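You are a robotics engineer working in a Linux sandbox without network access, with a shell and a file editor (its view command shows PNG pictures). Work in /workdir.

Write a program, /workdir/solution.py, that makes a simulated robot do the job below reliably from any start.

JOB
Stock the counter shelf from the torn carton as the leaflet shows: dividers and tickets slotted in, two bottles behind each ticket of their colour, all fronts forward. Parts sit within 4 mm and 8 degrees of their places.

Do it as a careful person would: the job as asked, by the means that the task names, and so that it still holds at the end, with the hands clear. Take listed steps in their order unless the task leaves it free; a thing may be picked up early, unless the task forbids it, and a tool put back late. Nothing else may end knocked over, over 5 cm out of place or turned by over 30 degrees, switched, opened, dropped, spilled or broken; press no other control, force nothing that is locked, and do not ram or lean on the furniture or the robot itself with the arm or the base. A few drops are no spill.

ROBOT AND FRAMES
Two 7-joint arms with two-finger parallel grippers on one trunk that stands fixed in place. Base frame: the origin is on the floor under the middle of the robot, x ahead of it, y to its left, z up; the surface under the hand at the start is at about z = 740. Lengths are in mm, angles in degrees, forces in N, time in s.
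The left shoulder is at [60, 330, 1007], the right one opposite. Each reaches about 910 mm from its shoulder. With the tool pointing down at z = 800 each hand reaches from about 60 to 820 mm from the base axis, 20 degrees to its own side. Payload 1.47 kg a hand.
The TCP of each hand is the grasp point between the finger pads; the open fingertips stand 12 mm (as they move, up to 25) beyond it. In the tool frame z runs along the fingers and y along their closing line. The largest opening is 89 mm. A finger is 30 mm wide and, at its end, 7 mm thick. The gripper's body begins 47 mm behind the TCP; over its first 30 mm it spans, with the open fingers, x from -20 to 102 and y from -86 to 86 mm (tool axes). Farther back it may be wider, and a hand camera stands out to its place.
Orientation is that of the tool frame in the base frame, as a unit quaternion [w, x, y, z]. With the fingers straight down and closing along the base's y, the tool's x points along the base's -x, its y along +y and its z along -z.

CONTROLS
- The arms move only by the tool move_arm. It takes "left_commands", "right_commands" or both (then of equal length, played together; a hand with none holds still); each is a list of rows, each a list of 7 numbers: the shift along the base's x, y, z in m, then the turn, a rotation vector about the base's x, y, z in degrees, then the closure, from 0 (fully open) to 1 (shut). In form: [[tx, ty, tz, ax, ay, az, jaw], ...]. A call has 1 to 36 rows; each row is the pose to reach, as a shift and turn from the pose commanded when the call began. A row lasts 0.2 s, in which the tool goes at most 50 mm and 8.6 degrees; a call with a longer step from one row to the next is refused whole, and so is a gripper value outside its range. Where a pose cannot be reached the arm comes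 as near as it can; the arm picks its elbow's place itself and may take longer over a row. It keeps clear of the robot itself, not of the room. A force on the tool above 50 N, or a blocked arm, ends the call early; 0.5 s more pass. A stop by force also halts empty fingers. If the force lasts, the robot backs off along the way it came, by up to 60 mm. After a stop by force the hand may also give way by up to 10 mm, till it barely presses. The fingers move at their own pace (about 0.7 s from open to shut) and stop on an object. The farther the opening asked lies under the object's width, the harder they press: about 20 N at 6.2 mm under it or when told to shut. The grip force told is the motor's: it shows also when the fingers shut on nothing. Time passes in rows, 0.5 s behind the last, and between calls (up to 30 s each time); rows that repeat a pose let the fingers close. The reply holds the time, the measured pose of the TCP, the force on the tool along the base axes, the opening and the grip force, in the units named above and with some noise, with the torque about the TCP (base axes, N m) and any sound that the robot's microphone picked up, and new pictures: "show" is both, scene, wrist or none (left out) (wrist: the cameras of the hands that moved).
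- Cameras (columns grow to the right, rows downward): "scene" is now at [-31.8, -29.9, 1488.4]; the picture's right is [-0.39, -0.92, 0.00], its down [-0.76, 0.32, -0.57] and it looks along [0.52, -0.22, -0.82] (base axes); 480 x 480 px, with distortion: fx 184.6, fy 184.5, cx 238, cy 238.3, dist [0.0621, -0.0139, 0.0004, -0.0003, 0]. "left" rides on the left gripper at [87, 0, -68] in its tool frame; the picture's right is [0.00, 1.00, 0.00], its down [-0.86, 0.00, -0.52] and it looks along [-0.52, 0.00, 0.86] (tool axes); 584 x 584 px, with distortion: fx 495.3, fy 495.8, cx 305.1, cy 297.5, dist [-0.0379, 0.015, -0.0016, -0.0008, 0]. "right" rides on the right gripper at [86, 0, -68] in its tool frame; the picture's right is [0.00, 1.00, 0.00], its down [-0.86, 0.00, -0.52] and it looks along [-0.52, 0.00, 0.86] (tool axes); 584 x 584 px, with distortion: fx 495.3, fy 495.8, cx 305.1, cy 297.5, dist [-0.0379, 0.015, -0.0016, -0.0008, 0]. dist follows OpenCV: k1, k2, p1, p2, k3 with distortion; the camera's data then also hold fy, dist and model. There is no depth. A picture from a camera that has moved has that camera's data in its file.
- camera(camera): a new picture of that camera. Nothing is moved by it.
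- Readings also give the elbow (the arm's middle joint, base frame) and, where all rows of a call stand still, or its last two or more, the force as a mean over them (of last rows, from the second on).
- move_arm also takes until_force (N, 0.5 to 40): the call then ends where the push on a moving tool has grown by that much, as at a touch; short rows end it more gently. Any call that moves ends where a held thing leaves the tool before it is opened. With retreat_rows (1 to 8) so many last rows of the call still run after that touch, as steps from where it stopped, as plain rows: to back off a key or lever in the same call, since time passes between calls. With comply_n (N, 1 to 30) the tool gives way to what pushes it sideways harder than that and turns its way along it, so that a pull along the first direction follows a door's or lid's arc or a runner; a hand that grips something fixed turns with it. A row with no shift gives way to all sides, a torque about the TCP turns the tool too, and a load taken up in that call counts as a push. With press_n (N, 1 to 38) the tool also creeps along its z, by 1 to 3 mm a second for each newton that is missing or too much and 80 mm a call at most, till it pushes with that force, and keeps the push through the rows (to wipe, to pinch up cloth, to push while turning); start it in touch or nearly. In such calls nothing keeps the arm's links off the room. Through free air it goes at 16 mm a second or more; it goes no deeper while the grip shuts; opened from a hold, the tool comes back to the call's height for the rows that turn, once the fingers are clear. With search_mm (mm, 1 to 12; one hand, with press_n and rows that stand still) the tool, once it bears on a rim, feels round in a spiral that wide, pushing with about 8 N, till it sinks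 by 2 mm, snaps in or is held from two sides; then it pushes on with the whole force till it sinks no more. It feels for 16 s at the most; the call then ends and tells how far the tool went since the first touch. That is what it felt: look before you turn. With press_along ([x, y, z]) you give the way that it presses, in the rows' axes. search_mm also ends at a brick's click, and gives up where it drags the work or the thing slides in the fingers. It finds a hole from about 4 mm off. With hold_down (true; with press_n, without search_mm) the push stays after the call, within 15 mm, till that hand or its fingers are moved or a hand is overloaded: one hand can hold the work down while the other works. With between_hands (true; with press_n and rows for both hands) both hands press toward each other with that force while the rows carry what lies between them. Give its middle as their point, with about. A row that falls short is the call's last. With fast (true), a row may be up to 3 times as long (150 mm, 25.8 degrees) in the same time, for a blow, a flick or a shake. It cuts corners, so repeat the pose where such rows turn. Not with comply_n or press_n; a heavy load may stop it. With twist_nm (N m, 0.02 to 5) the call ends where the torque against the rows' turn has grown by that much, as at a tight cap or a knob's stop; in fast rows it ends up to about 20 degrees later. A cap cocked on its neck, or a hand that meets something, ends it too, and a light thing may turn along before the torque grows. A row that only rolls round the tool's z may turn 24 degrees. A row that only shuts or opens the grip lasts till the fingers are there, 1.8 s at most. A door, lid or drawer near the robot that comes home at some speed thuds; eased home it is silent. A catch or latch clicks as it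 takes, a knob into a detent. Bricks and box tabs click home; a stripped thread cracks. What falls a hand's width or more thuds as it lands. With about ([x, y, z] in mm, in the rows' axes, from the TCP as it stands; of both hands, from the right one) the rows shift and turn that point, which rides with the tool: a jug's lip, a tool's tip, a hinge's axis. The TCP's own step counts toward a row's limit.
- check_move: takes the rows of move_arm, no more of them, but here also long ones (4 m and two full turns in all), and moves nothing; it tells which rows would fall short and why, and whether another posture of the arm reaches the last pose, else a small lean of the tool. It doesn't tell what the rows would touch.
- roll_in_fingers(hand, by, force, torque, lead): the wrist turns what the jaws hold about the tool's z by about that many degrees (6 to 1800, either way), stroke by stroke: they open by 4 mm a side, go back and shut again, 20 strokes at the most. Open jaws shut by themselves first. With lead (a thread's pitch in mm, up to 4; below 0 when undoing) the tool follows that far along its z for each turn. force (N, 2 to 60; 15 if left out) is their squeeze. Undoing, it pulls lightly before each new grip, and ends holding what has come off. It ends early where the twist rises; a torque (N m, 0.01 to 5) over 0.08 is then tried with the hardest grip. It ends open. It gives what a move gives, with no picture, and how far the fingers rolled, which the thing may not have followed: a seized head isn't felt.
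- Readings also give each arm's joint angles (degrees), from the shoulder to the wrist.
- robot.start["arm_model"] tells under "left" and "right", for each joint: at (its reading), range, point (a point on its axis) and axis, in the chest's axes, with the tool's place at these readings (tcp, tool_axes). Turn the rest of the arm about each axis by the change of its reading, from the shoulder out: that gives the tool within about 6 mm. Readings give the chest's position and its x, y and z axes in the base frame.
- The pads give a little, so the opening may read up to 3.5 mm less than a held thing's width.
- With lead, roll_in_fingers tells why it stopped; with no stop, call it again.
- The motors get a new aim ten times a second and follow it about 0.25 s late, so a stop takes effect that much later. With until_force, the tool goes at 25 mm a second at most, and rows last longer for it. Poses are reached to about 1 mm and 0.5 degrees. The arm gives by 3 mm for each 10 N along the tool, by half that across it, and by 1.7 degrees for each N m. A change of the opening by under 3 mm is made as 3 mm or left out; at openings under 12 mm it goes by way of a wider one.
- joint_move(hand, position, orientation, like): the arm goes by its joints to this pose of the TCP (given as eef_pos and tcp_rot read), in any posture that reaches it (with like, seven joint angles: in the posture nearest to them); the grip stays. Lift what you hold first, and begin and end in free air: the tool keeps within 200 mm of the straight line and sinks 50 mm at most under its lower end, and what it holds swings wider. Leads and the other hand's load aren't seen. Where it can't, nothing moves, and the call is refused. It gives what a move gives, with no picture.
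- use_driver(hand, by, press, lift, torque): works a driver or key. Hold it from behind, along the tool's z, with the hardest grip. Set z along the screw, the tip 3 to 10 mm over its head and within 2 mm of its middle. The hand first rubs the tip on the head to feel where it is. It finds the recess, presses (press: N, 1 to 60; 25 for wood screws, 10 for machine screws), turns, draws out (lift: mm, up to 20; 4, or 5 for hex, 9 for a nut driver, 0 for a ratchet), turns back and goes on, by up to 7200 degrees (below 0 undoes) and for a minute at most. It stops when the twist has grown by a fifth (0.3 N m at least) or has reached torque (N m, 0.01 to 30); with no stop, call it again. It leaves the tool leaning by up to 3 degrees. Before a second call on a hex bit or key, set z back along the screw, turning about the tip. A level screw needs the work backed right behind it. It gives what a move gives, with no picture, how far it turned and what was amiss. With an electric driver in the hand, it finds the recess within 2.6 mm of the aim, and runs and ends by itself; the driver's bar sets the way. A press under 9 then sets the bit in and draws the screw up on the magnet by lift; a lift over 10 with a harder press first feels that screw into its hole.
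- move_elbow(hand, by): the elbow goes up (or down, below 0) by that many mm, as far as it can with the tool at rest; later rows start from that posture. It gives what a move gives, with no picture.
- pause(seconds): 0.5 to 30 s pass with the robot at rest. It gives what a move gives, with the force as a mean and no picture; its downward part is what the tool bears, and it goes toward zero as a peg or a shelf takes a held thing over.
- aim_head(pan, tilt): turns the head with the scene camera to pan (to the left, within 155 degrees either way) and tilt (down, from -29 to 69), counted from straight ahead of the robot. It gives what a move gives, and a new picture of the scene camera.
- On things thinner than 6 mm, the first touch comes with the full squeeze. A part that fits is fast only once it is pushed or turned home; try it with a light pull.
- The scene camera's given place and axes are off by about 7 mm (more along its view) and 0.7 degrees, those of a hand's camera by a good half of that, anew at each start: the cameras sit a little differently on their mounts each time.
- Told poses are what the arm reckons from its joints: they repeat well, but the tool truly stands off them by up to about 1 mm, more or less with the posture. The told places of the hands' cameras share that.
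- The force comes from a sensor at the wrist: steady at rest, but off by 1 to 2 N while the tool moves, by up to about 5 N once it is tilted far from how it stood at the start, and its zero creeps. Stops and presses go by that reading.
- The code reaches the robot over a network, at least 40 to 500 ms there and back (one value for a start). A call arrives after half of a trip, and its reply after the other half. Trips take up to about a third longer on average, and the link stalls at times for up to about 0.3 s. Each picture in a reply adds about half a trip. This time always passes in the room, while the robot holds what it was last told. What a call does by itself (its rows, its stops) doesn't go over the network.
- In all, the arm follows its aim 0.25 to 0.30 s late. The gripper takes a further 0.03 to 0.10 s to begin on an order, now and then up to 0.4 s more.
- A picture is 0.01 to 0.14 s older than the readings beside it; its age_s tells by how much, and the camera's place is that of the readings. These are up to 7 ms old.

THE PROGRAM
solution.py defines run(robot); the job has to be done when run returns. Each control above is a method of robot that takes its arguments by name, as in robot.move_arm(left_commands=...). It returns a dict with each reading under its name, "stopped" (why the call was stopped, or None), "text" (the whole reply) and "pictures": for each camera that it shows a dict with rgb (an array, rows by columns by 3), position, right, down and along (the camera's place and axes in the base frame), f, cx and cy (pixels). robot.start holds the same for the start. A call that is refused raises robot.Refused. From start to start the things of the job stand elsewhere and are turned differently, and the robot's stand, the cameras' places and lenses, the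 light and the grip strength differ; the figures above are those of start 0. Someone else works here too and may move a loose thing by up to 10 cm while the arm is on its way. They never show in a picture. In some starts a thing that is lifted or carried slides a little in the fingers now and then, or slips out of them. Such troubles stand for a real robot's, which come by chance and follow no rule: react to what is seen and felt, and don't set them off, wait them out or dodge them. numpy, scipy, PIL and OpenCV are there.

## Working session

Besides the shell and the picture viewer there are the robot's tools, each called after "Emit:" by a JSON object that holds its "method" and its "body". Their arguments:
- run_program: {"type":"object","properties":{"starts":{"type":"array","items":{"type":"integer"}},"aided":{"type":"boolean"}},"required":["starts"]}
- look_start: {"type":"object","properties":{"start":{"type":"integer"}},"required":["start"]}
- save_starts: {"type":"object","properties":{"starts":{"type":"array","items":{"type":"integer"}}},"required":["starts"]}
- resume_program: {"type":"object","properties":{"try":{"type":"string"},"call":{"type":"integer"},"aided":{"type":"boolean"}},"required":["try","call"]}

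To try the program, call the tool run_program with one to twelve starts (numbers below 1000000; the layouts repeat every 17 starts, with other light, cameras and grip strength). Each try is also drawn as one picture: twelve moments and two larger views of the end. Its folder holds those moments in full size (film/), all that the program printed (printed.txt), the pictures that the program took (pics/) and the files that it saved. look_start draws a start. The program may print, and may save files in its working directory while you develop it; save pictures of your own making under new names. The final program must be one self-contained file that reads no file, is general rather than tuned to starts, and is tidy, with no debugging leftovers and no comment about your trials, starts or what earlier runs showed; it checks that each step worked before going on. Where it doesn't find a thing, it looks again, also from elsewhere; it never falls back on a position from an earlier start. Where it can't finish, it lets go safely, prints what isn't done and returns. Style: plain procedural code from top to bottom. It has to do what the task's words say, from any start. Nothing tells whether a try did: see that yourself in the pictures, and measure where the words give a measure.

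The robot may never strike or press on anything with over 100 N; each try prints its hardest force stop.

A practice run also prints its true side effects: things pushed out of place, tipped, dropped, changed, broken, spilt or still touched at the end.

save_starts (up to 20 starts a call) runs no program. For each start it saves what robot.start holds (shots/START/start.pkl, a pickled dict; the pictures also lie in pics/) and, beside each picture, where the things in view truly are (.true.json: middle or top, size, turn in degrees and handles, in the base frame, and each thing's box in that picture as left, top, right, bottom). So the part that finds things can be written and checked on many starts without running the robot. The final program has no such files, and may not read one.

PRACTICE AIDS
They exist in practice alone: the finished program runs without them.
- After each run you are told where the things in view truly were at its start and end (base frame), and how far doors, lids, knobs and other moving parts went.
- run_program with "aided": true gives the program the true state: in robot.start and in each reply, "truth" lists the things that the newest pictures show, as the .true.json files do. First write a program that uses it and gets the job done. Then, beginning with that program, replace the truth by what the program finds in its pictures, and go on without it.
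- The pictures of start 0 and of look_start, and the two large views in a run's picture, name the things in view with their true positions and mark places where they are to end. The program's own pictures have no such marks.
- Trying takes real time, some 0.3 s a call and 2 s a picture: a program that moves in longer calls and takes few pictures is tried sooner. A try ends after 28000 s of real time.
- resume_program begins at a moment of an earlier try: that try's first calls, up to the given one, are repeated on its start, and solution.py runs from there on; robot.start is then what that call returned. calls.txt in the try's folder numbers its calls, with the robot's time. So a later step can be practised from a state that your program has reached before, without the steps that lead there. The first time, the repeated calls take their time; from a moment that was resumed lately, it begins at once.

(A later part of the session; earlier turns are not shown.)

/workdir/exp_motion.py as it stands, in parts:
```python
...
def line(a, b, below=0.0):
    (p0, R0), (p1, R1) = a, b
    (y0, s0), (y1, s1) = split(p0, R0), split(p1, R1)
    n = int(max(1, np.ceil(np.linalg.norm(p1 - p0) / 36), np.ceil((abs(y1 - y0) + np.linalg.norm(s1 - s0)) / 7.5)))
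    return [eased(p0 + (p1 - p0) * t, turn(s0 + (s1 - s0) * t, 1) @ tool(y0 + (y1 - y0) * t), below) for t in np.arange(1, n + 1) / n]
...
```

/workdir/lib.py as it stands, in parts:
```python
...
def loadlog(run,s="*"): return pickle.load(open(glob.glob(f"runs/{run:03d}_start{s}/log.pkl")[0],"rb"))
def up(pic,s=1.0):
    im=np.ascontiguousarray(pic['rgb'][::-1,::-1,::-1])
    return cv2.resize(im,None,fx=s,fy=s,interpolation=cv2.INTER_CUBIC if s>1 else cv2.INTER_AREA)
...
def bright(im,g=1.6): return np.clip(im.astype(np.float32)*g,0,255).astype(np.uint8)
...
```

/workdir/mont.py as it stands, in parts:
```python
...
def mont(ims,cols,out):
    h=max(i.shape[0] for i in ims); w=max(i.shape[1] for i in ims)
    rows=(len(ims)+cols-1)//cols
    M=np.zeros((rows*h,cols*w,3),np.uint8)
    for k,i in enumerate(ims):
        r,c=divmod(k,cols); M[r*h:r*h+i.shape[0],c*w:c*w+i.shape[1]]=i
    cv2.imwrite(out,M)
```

```bash
cd /workdir && ls && cat lib.py mont.py && cat fitmodel.py && cat exp_motion.py
```

```text
base.py
cal5.pkl
ev.py
exp_motion.py
f2.py
f3.py
fitmodel.py
lib.py
m4.pkl
m4b.pkl
mont.py
pics
runs
shots
solution.py
start0
v
import numpy as np, cv2, pickle, json, glob
from mont import mont
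def loadlog(run,s="*"): return pickle.load(open(glob.glob(f"runs/{run:03d}_start{s}/log.pkl")[0],"rb"))
def up(pic,s=1.0):
    im=np.ascontiguousarray(pic['rgb'][::-1,::-1,::-1])
    return cv2.resize(im,None,fx=s,fy=s,interpolation=cv2.INTER_CUBIC if s>1 else cv2.INTER_AREA)
def grid(im,s,x0=0,y0=0,step=50):
    for v in range(0,600,step):
        x=int((v-x0+0.5)*s); y=int((v-y0+0.5)*s)
        if 0<=x<im.shape[1]: cv2.line(im,(x,0),(x,8),(0,255,255),1); cv2.putText(im,str(v),(x+2,20),0,0.4,(0,255,255),1)
        if 0<=y<im.shape[0]: cv2.line(im,(0,y),(8,y),(0,255,255),1); cv2.putText(im,str(v),(10,y+4),0,0.4,(0,255,255),1)
    return im
def bright(im,g=1.6): return np.clip(im.astype(np.float32)*g,0,255).astype(np.uint8)
def camR(p): 
    R=np.array([p['right'],p['down'],p['along']],float).T
    u,s,vt=np.linalg.svd(R); return u@vt
def Kof(p): return np.array([[p['f'],0,p['cx']],[0,p['fy'],p['cy']],[0,0,1]])
def ray(p,uv):
    n=cv2.undistortPoints(np.array(uv,float).reshape(-1,1,2),Kof(p),np.array(p['dist'],float)).reshape(-1,2)
    d=np.c_[n,np.ones(len(n))]@camR(p).T
    return d/np.linalg.norm(d,axis=1)[:,None]
def proj(p,X):
    Xc=(np.asarray(X,float).reshape(-1,3)-p['position'])@camR(p)
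    x=Xc[:,0]/Xc[:,2]; y=Xc[:,1]/Xc[:,2]; k1,k2,p1,p2,k3=p['dist']; r=x*x+y*y
    f=1+k1*r+k2*r*r
    return np.c_[p['f']*(x*f+2*p1*x*y+p2*(r+2*x*x))+p['cx'],p['fy']*(y*f+p1*(r+2*y*y)+2*p2*x*y)+p['cy']]
def tri(obs):
    A=np.zeros((3,3));b=np.zeros(3)
    for p,uv in obs:
        d=ray(p,uv)[0]; M=np.eye(3)-np.outer(d,d); A+=M; b+=M@p['position']
    X=np.linalg.solve(A,b)
    return X,[float(np.round(np.linalg.norm(np.cross(X-p['position'],ray(p,uv)[0])),1)) for p,uv in obs]
def onz(p,uv,z):
    d=ray(p,uv); return p['position']+d*((z-p['position'][2])/d[:,2])[:,None]
import cv2,numpy as np,sys
def mont(ims,cols,out):
    h=max(i.shape[0] for i in ims); w=max(i.shape[1] for i in ims)
    rows=(len(ims)+cols-1)//cols
    M=np.zeros((rows*h,cols*w,3),np.uint8)
    for k,i in enumerate(ims):
        r,c=divmod(k,cols); M[r*h:r*h+i.shape[0],c*w:c*w+i.shape[1]]=i
    cv2.imwrite(out,M)
from lib import *
from scipy.spatial.transform import Rotation as Rot
from scipy.optimize import least_squares
from scipy.ndimage import map_coordinates
import sys
P0=dict(sx=615,sy=-297,syaw=0,z0=740,D=67,gt=3,hg=47,xr=81,hr=32,W=136,slx=75.5,slw=4,sll=27.5,pitch=68,hb=44,xb=52,g=4,wt=4,hs=82,hback=98,xs=69,hf=30,gs=2.6,
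 rx=635,ry=0,ryaw=0,rX=97,rY=127,rh=6,ty=-72,th=51,tw=26,dh=66,tsx=6,tsy=30,tsh=16,dsx=70.5,dsy=6)
def rect(x0,x1,y0,y1,z): 
    c=[(x0,y0,z),(x1,y0,z),(x1,y1,z),(x0,y1,z)]
    return [(c[i],c[(i+1)%4]) for i in range(4)]
def model(P):
    g=type('g',(),P); E=[];B=[]
    for k in range(4):
        yc=(k-1.5)*g.pitch
        y0=yc-g.pitch/2+g.g if k>0 else -g.W; y1=yc+g.pitch/2-g.g if k<3 else g.W
        for s in (-1,1):
            a,b=sorted((s*g.xb,s*g.D))
            E+=[((s*g.xb,y0,g.hb),(s*g.xb,y1,g.hb))]
            if k>0:E+=[((a,y0,g.hb),(b,y0,g.hb))]
            if k<3:E+=[((a,y1,g.hb),(b,y1,g.hb))]
            E+=[((s*g.xb,y0,g.hf),(s*g.xb,y1,g.hf))]
            if k>0:E+=[((s*g.xb,yc-g.pitch/2+g.gs,g.hf),(s*g.xb,yc-g.pitch/2+g.gs,g.hb-5))]
            if k<3:E+=[((s*g.xb,yc+g.pitch/2-g.gs,g.hf),(s*g.xb,yc+g.pitch/2-g.gs,g.hb-5))]
            B.append((a,b,y0,y1,0,g.hb))
        E+=rect(-g.slx-g.slw,-g.slx+g.slw,yc-g.sll,yc+g.sll,g.hr)
    E+=[((-g.D,-g.W,g.hg),(-g.D,g.W,g.hg)),((-g.xr,-g.W,g.hr),(-g.xr,g.W,g.hr)),((-g.xr,-g.W,0),(-g.xr,g.W,0)),((-g.D-g.gt,-g.W,g.hg),(-g.D-g.gt,g.W,g.hg))]
    for s in (-1,1):
        E+=[((-g.xr,s*g.W,0),(-g.xr,s*g.W,g.hr)),((-g.xr,s*g.W,g.hr),(-g.D-g.gt,s*g.W,g.hr))]
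        E+=[((-g.xs,s*g.W,g.hs),(g.D,s*g.W,g.hs)),((-g.xs,s*(g.W+g.wt),g.hs),(g.D,s*(g.W+g.wt),g.hs)),((-g.xs,s*(g.W+g.wt),g.hs),(-g.xs,s*(g.W+g.wt),0))]
        E+=[((-g.xb,s*g.W,g.hf),(g.xb,s*g.W,g.hf))]
        a,b=sorted((s*g.W,s*(g.W+g.wt))); B.append((-g.xs,g.xs,a,b,0,g.hs))
    E+=[((g.D,-g.W,g.hback),(g.D,g.W,g.hback)),((g.D,-g.W,g.hb),(g.D,g.W,g.hb))]
    B+=[(-g.D-g.gt,-g.D,-g.W,g.W,0,g.hg),(-g.xr,-g.D,-g.W,g.W,0,g.hr),(g.D,g.D+g.gt,-g.W,g.W,0,g.hback),(-g.D,g.D,-g.W,g.W,0,g.hf)]
    E2=rect(-g.rX,g.rX,-g.rY,g.rY,g.rh);B2=[(-g.rX,g.rX,-g.rY,g.rY,0,g.rh)]
    for x in (-75,-25,25,75):
        E2+=rect(x-2,x+2,g.ty-g.tw,g.ty+g.tw,g.th)+rect(x-g.tsx,x+g.tsx,g.ty-g.tsy,g.ty+g.tsy,g.tsh)+rect(x-g.tsx+g.rim,x+g.tsx-g.rim,g.ty-g.tsy+g.rim,g.ty+g.tsy-g.rim,g.tsh)+rect(x-g.tsx,x+g.tsx,g.ty-g.tsy,g.ty+g.tsy,g.rh)
        B2+=[(x-2,x+2,g.ty-g.tw,g.ty+g.tw,0,g.th),(x-g.tsx,x+g.tsx,g.ty-g.tsy,g.ty+g.tsy,0,g.tsh)]
    for y in (16,58,100):
        E2+=[((-48,y+s,g.dh),(48,y+s,g.dh)) for s in (-2,2)]+rect(-g.dsx,g.dsx,y-g.dsy,y+g.dsy,g.tsh)+rect(-g.dsx+g.rim,g.dsx-g.rim,y-g.dsy+g.rim,y+g.dsy-g.rim,g.tsh)+rect(-g.dsx,g.dsx,y-g.dsy,y+g.dsy,g.rh)
        B2+=[(-66.5,66.5,y-2,y+2,0,g.dh),(-g.dsx,g.dsx,y-g.dsy,y+g.dsy,0,g.tsh)]
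    out=[];boxes=[]
    for e,b,x,y,a in ((E,B,g.sx,g.sy,g.syaw),(E2,B2,g.rx,g.ry,g.ryaw)):
        R=Rot.from_euler('z',a,degrees=True).as_matrix(); o=np.array([x,y,g.z0])
        out.append(np.array(e,float)@R.T+o)
        b=np.array(b,float); boxes.append(np.c_[b[:,0::2]+o,b[:,1::2]+o])
    return np.vstack(out),np.vstack(boxes)
def visible(c,X,boxes):
    d=X-c; lo=boxes[:,:3]+.6; hi=boxes[:,3:]-.6
    t0=(lo[None]-c)/d[:,None]; t1=(hi[None]-c)/d[:,None]
    a=np.minimum(t0,t1).max(2); b=np.maximum(t0,t1).min(2)
    return ~((a<b)&(a<0.999)&(b>0)).any(1)
def corrected(p,c):
    R=camR(p); q=dict(p); q['position']=p['position']+R@c[:3]
    R2=R@Rot.from_rotvec(c[3:6],degrees=True).as_matrix()
    q['right'],q['down'],q['along']=R2.T; return q
FM=np.zeros((584,584),np.uint8)
cv2.fillPoly(FM,[np.array([(0,0),(100,0),(135,110),(105,225),(40,225),(0,170)]),np.array([(584,0),(470,0),(430,110),(460,225),(530,225),(584,150)])],1)
FM=FM[::-1,::-1]
def fit(pics,P,free,c,ranges=(10,6,4,3,2,2),verbose=True):
    P=dict(P)
    imgs=[cv2.GaussianBlur(p['rgb'].astype(np.float32),(0,0),0.8) for p in pics]
    dv=np.zeros((len(pics),3))
    for rng in ranges:
        E,B=model(P); idx=[];tt=[]
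        for i,(a,b) in enumerate(E):
            n=max(2,int(np.linalg.norm(a-b)/5)); idx+=[i]*n; tt+=list((np.arange(n)+1)/(n+1))
        idx=np.array(idx);tt=np.array(tt)[:,None]
        X=E[idx,0]*(1-tt)+E[idx,1]*tt; T=E[idx,1]-E[idx,0]; T/=np.linalg.norm(T,axis=1)[:,None]
        M=[]
        for j,(p,im) in enumerate(zip(pics,imgs)):
            q=corrected(p,c); q['position']=q['position']+dv[j]
            uv=proj(q,X); t=proj(q,X+T)-uv; tl=np.linalg.norm(t,axis=1); t/=tl[:,None]; n=np.c_[-t[:,1],t[:,0]]
            dd=(X-q['position'])@camR(q)
            ok=visible(q['position'],X,B)&(uv.min(1)>12)&(uv.max(1)<571)&(tl>.3)&(dd[:,2]>20)
            ok[ok]&=FM[uv[ok,1].astype(int),uv[ok,0].astype(int)]==0
            k=np.where(ok)[0]; s=np.arange(-rng-1,rng+1.01,.5)
            pr=0
            for w in (-1.5,0,1.5):
                pts=uv[k,None]+s[None,:,None]*n[k,None]+w*t[k,None]
                pr=pr+cv2.remap(im,pts[...,0].astype(np.float32),pts[...,1].astype(np.float32),cv2.INTER_LINEAR)/3
            G=np.linalg.norm(pr[:,2:]-pr[:,:-2],axis=2); s=s[1:-1]
            pk=(G[:,1:-1]>=G[:,2:])&(G[:,1:-1]>G[:,:-2])
            sc=G[:,1:-1]*pk*np.exp(-.5*(s[1:-1]/(rng*.7))**2); m=sc.argmax(1)+1; r=np.arange(len(k))
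            good=(sc.max(1)>0)&(G[r,m]>4)
            off=s[m]+.25*(G[r,m-1]-G[r,m+1])/(G[r,m-1]-2*G[r,m]+G[r,m+1]-1e-9)
            k2=k[good]; M.append((k2,uv[k2]+off[good,None]*n[k2],n[k2]))
        def res(v):
            Q=dict(P); Q.update(zip(free,v[6:6+len(free)])); E,_=model(Q); X=E[idx,0]*(1-tt)+E[idx,1]*tt
            out=[]; d=v[6+len(free):].reshape(-1,3)
            for j,(p,(k,m,n)) in enumerate(zip(pics,M)):
                q=corrected(p,v[:6]); q['position']=q['position']+d[j]
                out.append(((proj(q,X[k])-m)*n).sum(1))
            return np.concatenate(out+[d.ravel()*2.0,(v[6:6+len(free)]-[P[f] for f in free])*.2])
        v=least_squares(res,np.r_[c,[P[f] for f in free],dv.ravel()],loss='soft_l1' if rng>3 else 'cauchy',f_scale=max(.6,rng/4),max_nfev=12)
        c=v.x[:6]; P.update(zip(free,v.x[6:6+len(free)])); dv=v.x[6+len(free):].reshape(-1,3)
        if verbose: print(rng,np.median(abs(v.fun)).round(3),len(v.fun),c.round(2))
    return P,c,dv
def draw(p,P,c,d,s=1.5):
    q=corrected(p,c); q['position']=q['position']+d; E,B=model(P); im=bright(up(p,s),1.5)
    for a,b in E:
        t=np.linspace(0,1,int(np.linalg.norm(a-b)/2)+2)[:,None]; X=a*(1-t)+b*t
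        X=X[visible(q['position'],X,B)&(((X-q['position'])@camR(q))[:,2]>20)]
        if len(X):
            for u in ((583-proj(q,X))+.5)*s-.5:
                if 0<=u.min() and u.max()<im.shape[0]-1: im[int(round(u[1])),int(round(u[0]))]=(0,0,255)
    return im
import numpy as np, cv2, pickle
from scipy.spatial.transform import Rotation as Rot
DOWN = np.diag([-1.0, 1.0, -1.0])
UP = np.array([0.0, 0.0, 1.0])
SHOULDER = np.array([60.0, -330.0, 1007.0])
SPAN = 632.0
S = {}
LOG = []
def turn(axis, deg): return Rot.from_rotvec(np.asarray(axis, float) * deg, degrees=True).as_matrix()
def heading(deg): return np.array([np.cos(np.radians(deg)), np.sin(np.radians(deg)), 0.0])
def tool(yaw, lean=0.0): return turn(UP, yaw) @ turn([0, -1, 0], lean) @ DOWN
def azimuth(p): return np.degrees(np.arctan2(p[1] - SHOULDER[1], p[0] - SHOULDER[0]))
def split(p, R):
    swing = Rot.align_vectors([R[:, 2]], [-UP])[0]
    flat = swing.inv().as_matrix() @ R @ DOWN
    mid = azimuth(p) - 155
    yaw = np.degrees(np.arctan2(flat[1, 0], flat[0, 0]))
    return mid + (yaw - mid + 180) % 360 - 180, swing.as_rotvec(degrees=True)
def stretch(p, R):
    d = p - 247 * R[:, 2] - SHOULDER
    a = d @ R[:, 2]
    return np.hypot(a, np.sqrt(max(d @ d - a * a, 0)) - 76)
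def eased(p, R, below=0.0):
    pivot = p - UP * below
    axis = heading(azimuth(p) - 90)
    for lean in np.arange(0, 60, 0.5):
        Q = turn(axis, lean)
        if stretch(pivot + Q @ (p - pivot), Q @ R) <= SPAN: break
    return pivot + Q @ (p - pivot), Q @ R
def measured(hand='right'):
    r = S['last']; w, x, y, z = r[hand + '_tcp_rot']
    return np.array(r[hand + '_eef_pos'], float), Rot.from_quat([x, y, z, w]).as_matrix()
def play(robot, poses, opening=None, step=40.0, hold=1, **options):
    if opening is not None: S['jaw'] = float(np.clip(1 - opening / 89.0, 0, 1))
    path = []; p0, R0 = S['pose']
    for p, R in poses:
        w = Rot.from_matrix(R @ R0.T).as_rotvec(degrees=True)
        n = int(max(1, np.ceil(np.linalg.norm(p - p0) / step), np.ceil(np.linalg.norm(w) / 8.2)))
        path += [(p0 + (p - p0) * k / n, turn(w, k / n) @ R0) for k in range(1, n + 1)]
        p0, R0 = p, R
    path += [path[-1]] * hold
    while path:
        part, path = path[:36], path[36:]
        p0, R0 = S['pose']
        rows = [[*map(float, (p - p0) / 1000), *map(float, Rot.from_matrix(R @ R0.T).as_rotvec(degrees=True)), S['jaw']] for p, R in part]
        opts = {k: v for k, v in options.items() if k != 'show' or not path}
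        r = S['last'] = robot.move_arm(right_commands=rows, **opts)
        p1, R1 = measured()
        err = p1 - part[-1][0]
        S['pose'] = (p1, R1) if r['stopped'] or np.linalg.norm(err) > 5 else part[-1]
        extra = [l for l in r['text'].split('\n') if not l.startswith(('left_', 'right_', 'chest', 'head', 'time_s', 'right joints'))]
        print(f"  t{r['time_s']} {np.round(part[-1][0],1)} err {np.round(err,1)} w{r['right_gripper_width']} g{r['right_grasp_force']} F{r['right_wrist_force']} T{r['right_ft_torque']} j{np.round(r['right_joint angles']).astype(int).tolist()} el{r['right_elbow'][2]}", r['stopped'] or '', extra or '')
        LOG.append(r)
        if r['stopped']: break
    return r
def line(a, b, below=0.0):
    (p0, R0), (p1, R1) = a, b
    (y0, s0), (y1, s1) = split(p0, R0), split(p1, R1)
    n = int(max(1, np.ceil(np.linalg.norm(p1 - p0) / 36), np.ceil((abs(y1 - y0) + np.linalg.norm(s1 - s0)) / 7.5)))
    return [eased(p0 + (p1 - p0) * t, turn(s0 + (s1 - s0) * t, 1) @ tool(y0 + (y1 - y0) * t), below) for t in np.arange(1, n + 1) / n]
def route(poses, below=0.0):
    out = []
    for a, b in zip(poses, poses[1:]): out += line(a, b, below)
    return out
def at(pose, z): return np.array([pose[0][0], pose[0][1], z]), pose[1]
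def up(pose, dz): return pose[0] + UP * dz, pose[1]
```

```bash
cd /workdir && sed -n '/^def run/,$p' solution.py | head -220; ls runs; cat ev.py
```

```text
def run(robot):
    S['last'] = robot.start; S['pose'] = measured(); S['jaw'] = 0.0
    print('weight', robot.start['right_wrist_force'])
    d = max([t['centre'] for t in truth('divider')], key=lambda c: c[1])
    rack = np.array([d[0], d[1] - 100, 740.0]); shelf = rack + [-20, -300, 0]
    lp = measured('left')[0]
    robot.move_arm(left_commands=[[0, 0.03 * k, 0, 0, 0, 0, 0] for k in range(1, 10)])
    B = {}
    for dx, dy in ((-50, -50), (-50, -350), (-300, -350), (-300, -50)):
        p = shelf + [dx, dy, 400]
        travel(robot, (p, tool(azimuth(p) - 20, 0)), show='both')
        for t in truth('shampoo'): B[tuple(t['centre'])] = t
        if truth('leaflet'): print('LEAFLET', np.array(truth('leaflet')[0]['centre']) - shelf, truth('leaflet')[0]['yaw'])
    print(robot.check_move(right_commands=[[0.7, 0, 0, 0, 0, 0, 0]])['text'])
    B = list(B.values()); print(len(B), 'bottles')
    spots = [np.array([x, y, 740.0]) for y in (170, 70, -30) for x in (420, 320)]
    for b in B:
        c = np.array(b['centre']); top = c + UP * 67.5
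        rel = c - shelf
        far = stretch(top, tool(0)) > SPAN
        if far or (-200 < rel[0] < -60 and abs(rel[1]) < 190):
            az = azimuth(c)
            best = None
            for yaw in (b['yaw'] + 90 * k for k in range(-6, 3)):
                if abs(yaw - az + 180) <= (45 if far else 90) and (far or (yaw - b['yaw']) % 180 == 0): best = yaw
            pick = leaned(top - UP * 45, 10, best, -1) or leaned(top - UP * 45, 10, az - 180, -1)
            spot = spots.pop(0) if spots else np.array([250, 10, 740.])
            Q = turn(UP, azimuth(spot) - az)
            drop = (spot + UP * 135 + Q @ (pick[0] - top), Q @ pick[1])
            print('STAGE', b['centre'], b['yaw'], np.round(split(*pick)[1]))
            if not transfer(robot, 'shampoo', pick, drop, 72, 72, pick[0][2] + 165, 135, 3, 12): pass
            b.update(near('shampoo', spot + UP * 67))
    for k, y in enumerate((16, 58, 100)):
        top = rack + [0, y, 66]
        pick = leaned(top - UP * 27, 12, -180, -1)
        drop = (shelf + [0, -70 + 70 * k, 88] + pick[0] - top, pick[1])
        if not transfer(robot, 'divider', pick, drop, 22, 22, pick[0][2] + 120, 58, 3, 24): pass
    for x, y in ((-25, 105), (75, 35), (-75, -35), (25, -105)):
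        top = rack + [x, -72, 51]
        pick = leaned(top - UP * 12, 16.5, -90, -1)
        drop = (shelf + [-76.5, y, 68] + pick[0] - top, pick[1])
        if not transfer(robot, 'ticket', pick, drop, 22, 14, pick[0][2] + 110, 43, 0, 20): pass
    for b, (x, y) in zip(B, [(x, y) for x in (22.5, -22.5) for y in (105, 35, -35, -105)]):
        c = np.array(b['centre']); top = c + UP * 67.5; az = azimuth(c)
        travel(robot, (top + UP * 90, tool(az - 150)), show='wrist')
        t = near('shampoo', c)
        if np.linalg.norm(np.array(t['centre']) - c) > 3: print('MOVED', c, t)
        if t['tilt'] > 20: continue
        b = t; top = np.array(b['centre']) + UP * 67.5
        yaw = az - 245 + (b['yaw'] - az + 245) % 180
        put = -90 if round(yaw - b['yaw']) % 360 == 0 else -270
        pick = (top - UP * 34, tool(yaw)); drop = (shelf + [x - 8 * (x < 0), y, 131], tool(put))
        if not transfer(robot, 'shampoo', pick, drop, 52, 38, 1060, 135, 3, 12): pass
    travel(robot, (shelf + [-50, 0, 330], tool(0, 0)), opening=89, show='wrist')
    dump()
def dump(): pickle.dump(LOG, open('log.pkl', 'wb')); print('\n' * 3000)
002_start1
003_start0
004_start2
005_start0
005_start14
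005_start8
006_start7
007_start1
007_start2
007_start3
007_start7
008_start2
008_start3
008_start4
008_start5
import sys,re,glob,numpy as np
for f in sorted(glob.glob(f'runs/{int(sys.argv[1]):03d}_*/printed.txt')):
    print('==',f); g=None; out=[]
    for l in open(f):
        m=re.match(r'(gripped|carried|LOST) (\w+) \[(.*?)\] (\S+) (\S+) in tool \[(.*?)\]',l)
        if m:
            v=np.array(m[6].split(),float)
            if m[1]=='gripped': g=v
            elif m[1]=='carried':
                d=v-g; out.append(m[2][:3]+('' if np.linalg.norm(d)<2.5 else f'{d.round().astype(int).tolist()}t{m[5]}'))
            else: out.append(f'LOST-{m[2][:3]}({m[3]},t{m[5]})')
        if 'left the tool' in l: out.append('@'+re.search(r'row \d+',l)[0]+'z%d'%(float(re.search(r'\[(.*?)\]',l)[1].split()[2])+float(re.search(r'err \[(.*?)\]',l)[1].split()[2])))
        if l.startswith(('MOVED','LEAF')): out.append(l.strip()[:110])
    print(' '.join(out))
```

```bash
cd /workdir && sed -n '/^def up(/,/^def run/p' solution.py | head -120; python3 -c "
import pickle
P,c,dv=pickle.load(open('m4b.pkl','rb'));print({k:round(float(v),2) for k,v in P.items()},c)
d=pickle.load(open('cal5.pkl','rb'));print(type(d), d.keys() if hasattr(d,'keys') else len(d))
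s=pickle.load(open('shots/3/start.pkl','rb'));print(s.keys()); print({k:(v if k!='rgb' else v.shape) for k,v in s['pictures']['scene'].items()}); print(s['arm_model']['right'])
"; ls shots/3 shots/3/pics
```

```text
def up(pose, dz): return pose[0] + UP * dz, pose[1]
def truth(name): return [t for t in S['last'].get('truth', []) if name in t['name']]
def near(name, p):
    T = truth(name)
    if not T: return None
    t = min(T, key=lambda t: np.linalg.norm(np.array(t['centre']) - p))
    return t
def show(name, p, tag):
    t = near(name, p)
    if t:
        P, R = measured()
        print(tag, name, t['centre'], t['yaw'], t['tilt'], 'in tool', np.round((np.array(t['centre']) - P) @ R, 1))
    return t
def travel(robot, goal, z=1000, opening=None, **kw):
    cur = S['pose']; z = max(z, goal[0][2])
    return play(robot, route([cur, at(cur, max(z, cur[0][2])), at(goal, z), goal]), opening, **kw)
def transfer(robot, name, pick, drop, opening, release, high, below, extra, entry):
    travel(robot, up(pick, 75), 960, opening, show='wrist')
    t = show(name, pick[0] - UP * below / 2, 'before')
    play(robot, route([S['pose'], pick]), step=20)
    play(robot, [pick], 0, hold=3, show='wrist')
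    show(name, pick[0] - UP * below / 2, 'gripped')
    r = play(robot, route([pick, up(pick, 30)], below), step=8)
    if not r['stopped']:
        r = play(robot, route([up(pick, 30), at(pick, high), at(drop, high), up(drop, entry)], below), show='wrist')
    if r['stopped']:
        robot.pause(seconds=2)
        play(robot, route([S['pose'], at(S['pose'], 1050)]), 89, show='both')
        show(name, S['pose'][0], 'LOST')
        print([(t['centre'], t['yaw'], t['tilt']) for t in truth(name)])
        return False
    show(name, drop[0] - UP * below / 2, 'carried')
    r = play(robot, [up(drop, -extra)], step=2, until_force=4, hold=0)
    print('seat', np.round(measured()[0] - drop[0], 1))
    play(robot, [S['pose']], release, hold=3)
    play(robot, route([S['pose'], up(S['pose'], 75)]), step=20, show='wrist')
    show(name, drop[0] - UP * below / 2, 'placed')
    print('wanted', np.round(drop[0], 1))
    return True
def leaned(point, depth, yaw, sign):
    for lean in range(0, 65, 1):
        R = tool(yaw, sign * lean)
        p = point - depth * R[:, 2]
        if stretch(p + UP * 30, R) <= SPAN: return p, R
    return None
def run(robot):
{'sx': 614.69, 'sy': -298.38, 'syaw': 0.08, 'z0': 739.0, 'D': 67.52, 'gt': 2.85, 'hg': 45.79, 'xr': 82.57, 'hr': 31.94, 'W': 139.87, 'slx': 77.29, 'slw': 3.18, 'sll': 28.5, 'pitch': 70.01, 'hb': 46.0, 'xb': 53.46, 'g': 5.4, 'wt': 3.86, 'hs': 84.93, 'hback': 99.5, 'xs': 70.19, 'hf': 29.83, 'gs': 2.46, 'rx': 634.33, 'ry': 1.37, 'ryaw': 0.04, 'rX': 99.86, 'rY': 124.6, 'rh': 8.28, 'ty': -71.83, 'th': 50.63, 'tw': 25.72, 'dh': 66.24, 'tsx': 7.61, 'tsy': 32.02, 'tsh': 20.25, 'dsx': 72.57, 'dsy': 7.76, 'rim': 3.15} [-1.42191801  0.38788157 -5.45102402  0.30234839  0.27036539 -0.30839818]
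<class 'dict'> dict_keys([0, 14, 8])
dict_keys(['stopped', 'text', 'time_s', 'left_eef_pos', 'left_tcp_rot', 'left_wrist_force', 'left_ft_torque', 'left_gripper_width', 'left_grasp_force', 'left_joint angles', 'left_elbow', 'right_eef_pos', 'right_tcp_rot', 'right_wrist_force', 'right_ft_torque', 'right_gripper_width', 'right_grasp_force', 'right_joint angles', 'right_elbow', 'chest position', 'chest axes', 'head pan, tilt', 'pictures', 'arm_model'])
{'position': array([ -26.7,  -34.6, 1496.7]), 'right': array([-0.4164, -0.9092,  0.    ]), 'down': array([-0.6906,  0.3163, -0.6503]), 'along': array([ 0.5913, -0.2708, -0.7596]), 'f': 200.2, 'cx': 238.0, 'cy': 238.3, 'fy': 200.1, 'dist': array([ 0.0621, -0.0139,  0.0004, -0.0003,  0.    ]), 'model': 'radial', 'age_s': 0.04, 'rgb': (480, 480, 3)}
{'at': [63.33, -38.16, -24.79, 121.45, -15.03, 93.87, -137.65], 'range': [[-175.0, 175.0], [-116.0, 118.0], [-175.0, 175.0], [-3.0, 181.0], [-175.0, 175.0], [-95.0, 178.0], [-175.0, 175.0]], 'point': [[60.0, -330.0, 0.0], [60.0, -330.0, 0.0], [-21.2, -491.8, 230.4], [15.2, -468.1, 259.8], [277.7, -256.4, 357.8], [277.7, -256.4, 357.8], [333.9, -205.2, 260.9]], 'axis': [[0.0, 0.0, 1.0], [-0.8936, 0.4488, 0.0], [-0.2773, -0.5521, 0.7863], [-0.6633, 0.7021, 0.2591], [0.7377, 0.6717, 0.0681], [-0.6733, 0.7394, 0.0004], [0.0002, 0.0007, -1.0]], 'slides': [False, False, False, False, False, False, False], 'tcp': [333.9, -205.0, 111.1], 'tool_axes': [[-1.0, 0.0005, -0.0002], [0.0004, 1.0, 0.0007], [0.0002, 0.0007, -1.0]]}
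shots/3:
pics
start.pkl

shots/3/pics:
000_left.json
000_left.png
000_left.true.json
000_right.json
000_right.png
000_right.true.json
000_scene.json
000_scene.png
000_scene.true.json
```

View /workdir/start0/pics/000_scene.png

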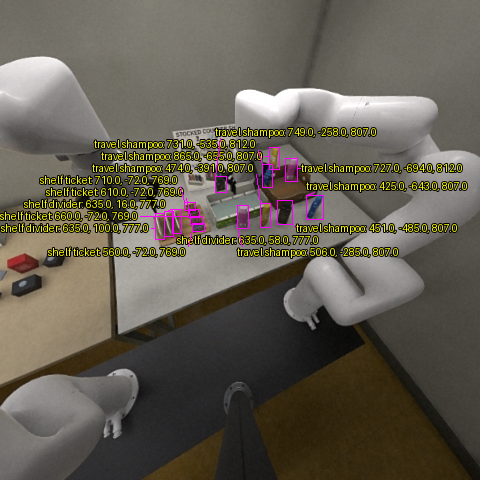

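```bash
cd /workdir && cat > lay.py <<'E'
import json,numpy as np,cv2,glob
from mont import mont
def layout(s):
    T={}
    for f in glob.glob(f'shots/{s}/pics/*.true.json'):
        d=json.load(open(f)); d=d if isinstance(d,list) else d.get('things',d)
        for t in d: T[(t['name'],tuple(t.get('centre',t.get('top',[0]))))]=t
    return list(T.values())
if __name__=='__main__':
  ims=[]
  for s in range(17):
    im=np.full((330,400,3),255,np.uint8); k=.33
    P=lambda x,y:(int((300-y)*k),int((1100-x)*k))
    L=layout(s)
    d=max([t['centre'] for t in L if 'divider' in t['name']],key=lambda c:c[1]); rack=np.array([d[0],d[1]-100]); sh=rack+[-20,-300]
    cv2.rectangle(im,P(*(rack-[100,125])),P(*(rack+[100,125])),(0,128,255),1)
    cv2.rectangle(im,P(*(sh-[82,144])),P(*(sh+[70,144])),(0,160,0),1)
    c=sh+[36,-324]; cv2.rectangle(im,P(*(c-[125,142])),P(*(c+[125,142])),(0,60,120),1)
    n=0
    for t in L:
        if 'shampoo' in t['name']:
            n+=1; c=t['centre']; a=np.radians(t['yaw']); u=np.array([np.cos(a),np.sin(a)]); v=np.array([u[1],-u[0]])
            cv2.fillPoly(im,[np.array([P(*(c[:2]+27*i*u+16*j*v)) for i,j in((1,1),(1,-1),(-1,-1),(-1,1))])],(200,0,0)); cv2.line(im,P(*c[:2]),P(*(c[:2]+40*v)),(0,0,255),1)
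    cv2.circle(im,P(60,-330),int(708*k),(150,150,150),1)
    cv2.putText(im,f'{s} n={n}',(5,15),0,.5,(0,0,0)); cv2.rectangle(im,(0,0),(399,329),(0,0,0),1)
    ims.append(im)
  mont(ims,5,'v/lay.png')
E
python3 lay.py; python3 -c "
from lay import *
print([t for t in layout(3) if 'shamp' in t['name']][0]); print({t['name'] for t in layout(3)})"
```

```text
{'name': 'travel shampoo', 'centre': [558.0, -586.0, 812.0], 'size': [54.0, 32.0, 135.0], 'yaw': -175.0, 'tilt': 0, 'foot_top_z': [745.0, 880.0]}
{'shelf divider', 'travel shampoo', 'shelf ticket'}
```

View /workdir/v/lay.png

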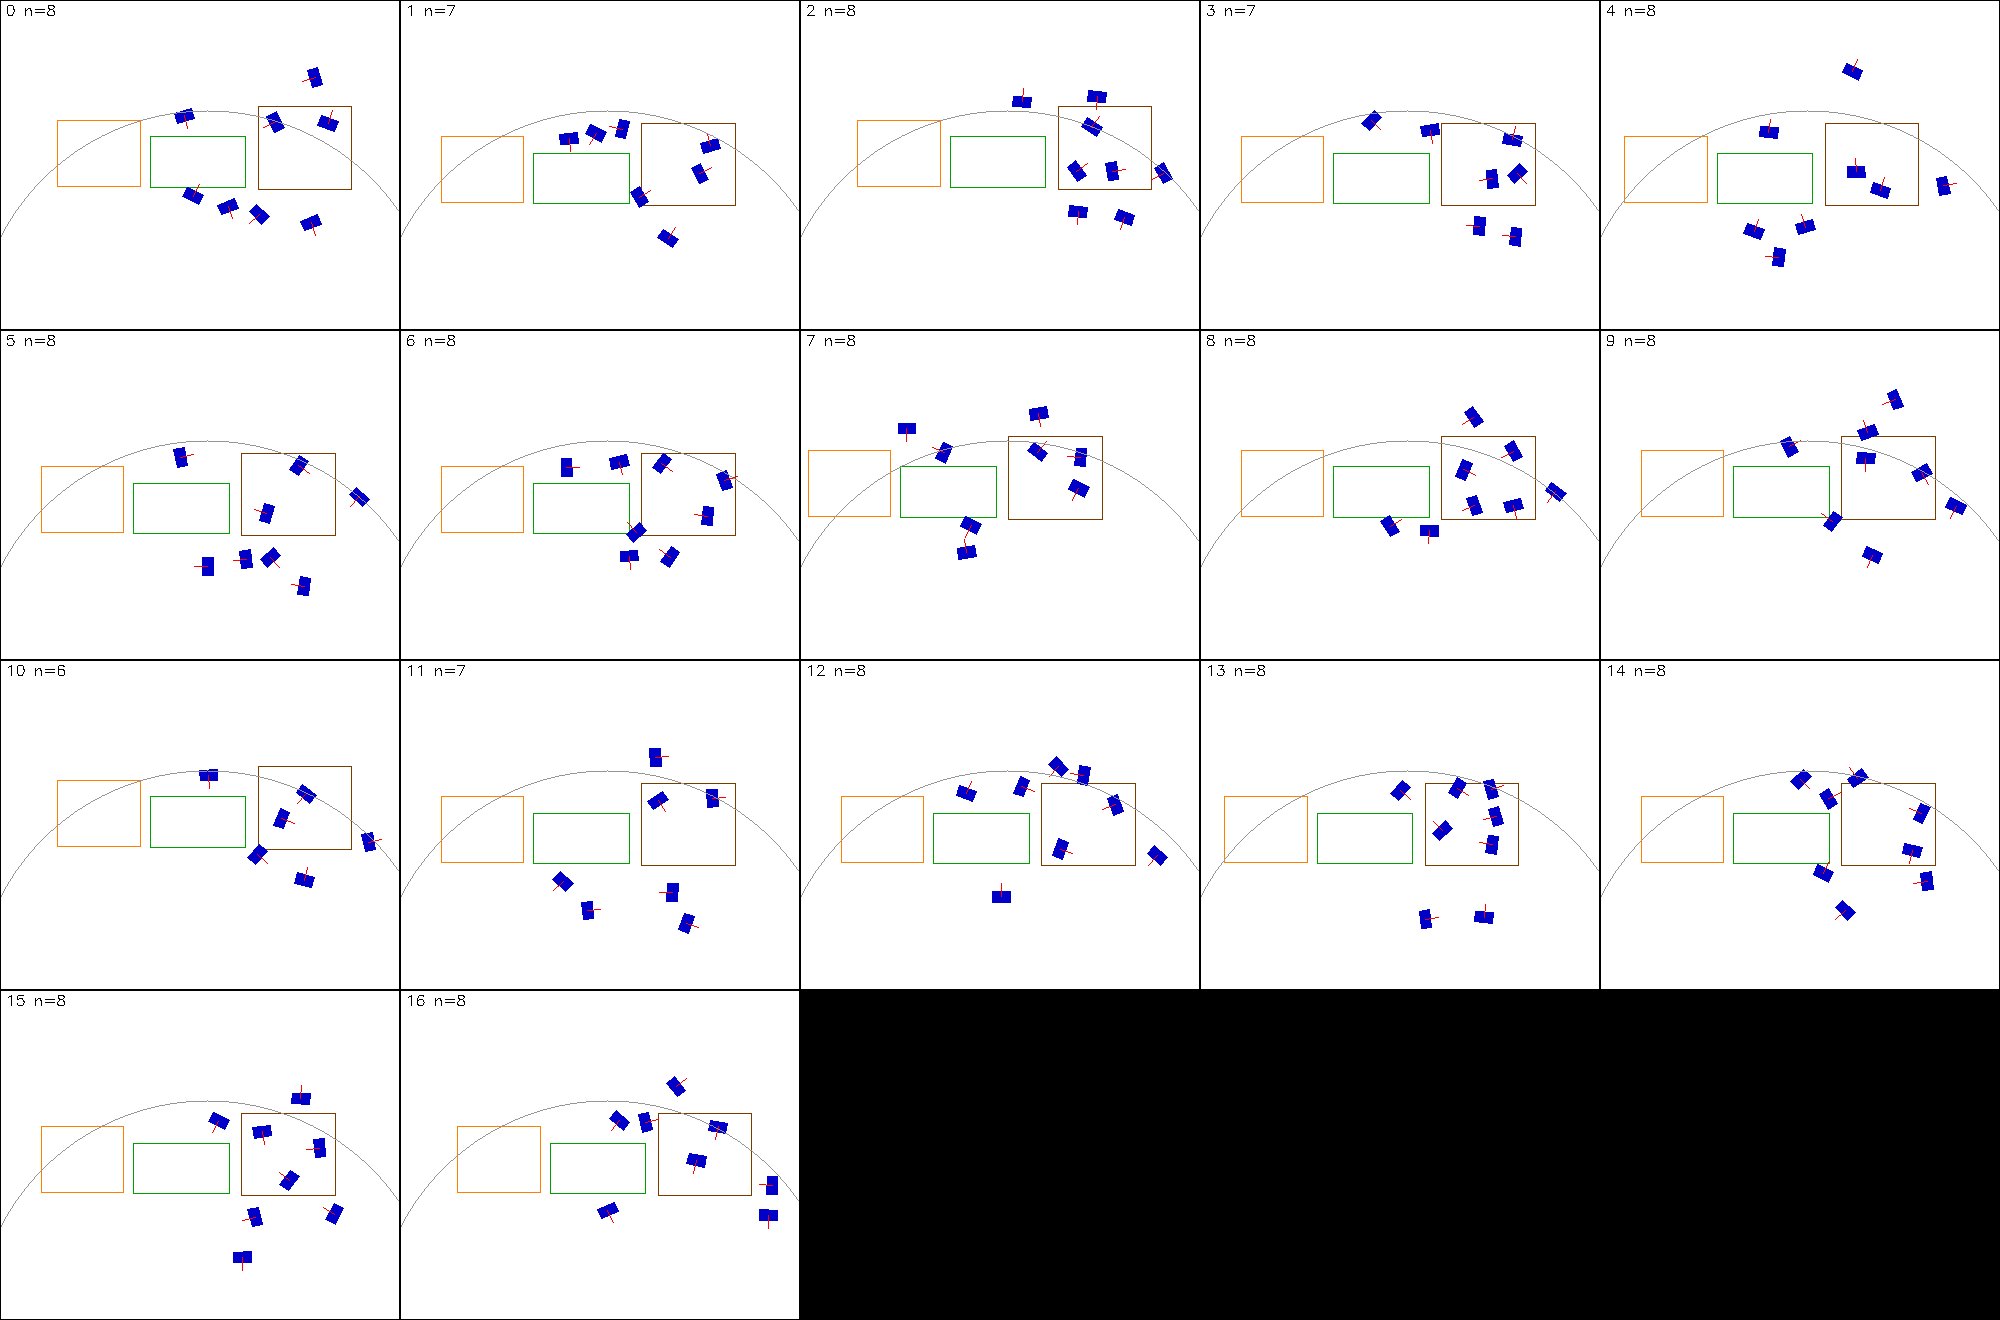

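```bash
cd /workdir && python3 -c "
from lib import *
ims=[]
for r,s in ((8,3),(8,4),(7,1)):
    L=loadlog(r,s); n=0
    for e in L:
        if 'right' in e.get('pictures',{}) and 'scene' in e['pictures'] and n<4:
            n+=1; ims.append(bright(up(e['pictures']['right'],.85),1.4)); 
    print([t for e in L[:6] for t in e.get('truth',[]) if 'carton' in t['name']][:1])
mont(ims,4,'v/a.png')"
```

```text
[{'name': 'torn carton', 'centre': [601.0, -574.0, 782.0], 'size': [285.0, 250.0, 85.0], 'yaw': -90.0, 'tilt': 0, 'foot_top_z': [740.0, 825.0]}]
[{'name': 'torn carton', 'centre': [601.0, -524.0, 782.0], 'size': [285.0, 250.0, 85.0], 'yaw': -90.0, 'tilt': 0, 'foot_top_z': [740.0, 825.0]}]
[{'name': 'torn carton', 'centre': [593.0, -577.0, 782.0], 'size': [285.0, 250.0, 85.0], 'yaw': -91.0, 'tilt': 0, 'foot_top_z': [740.0, 825.0]}]
```

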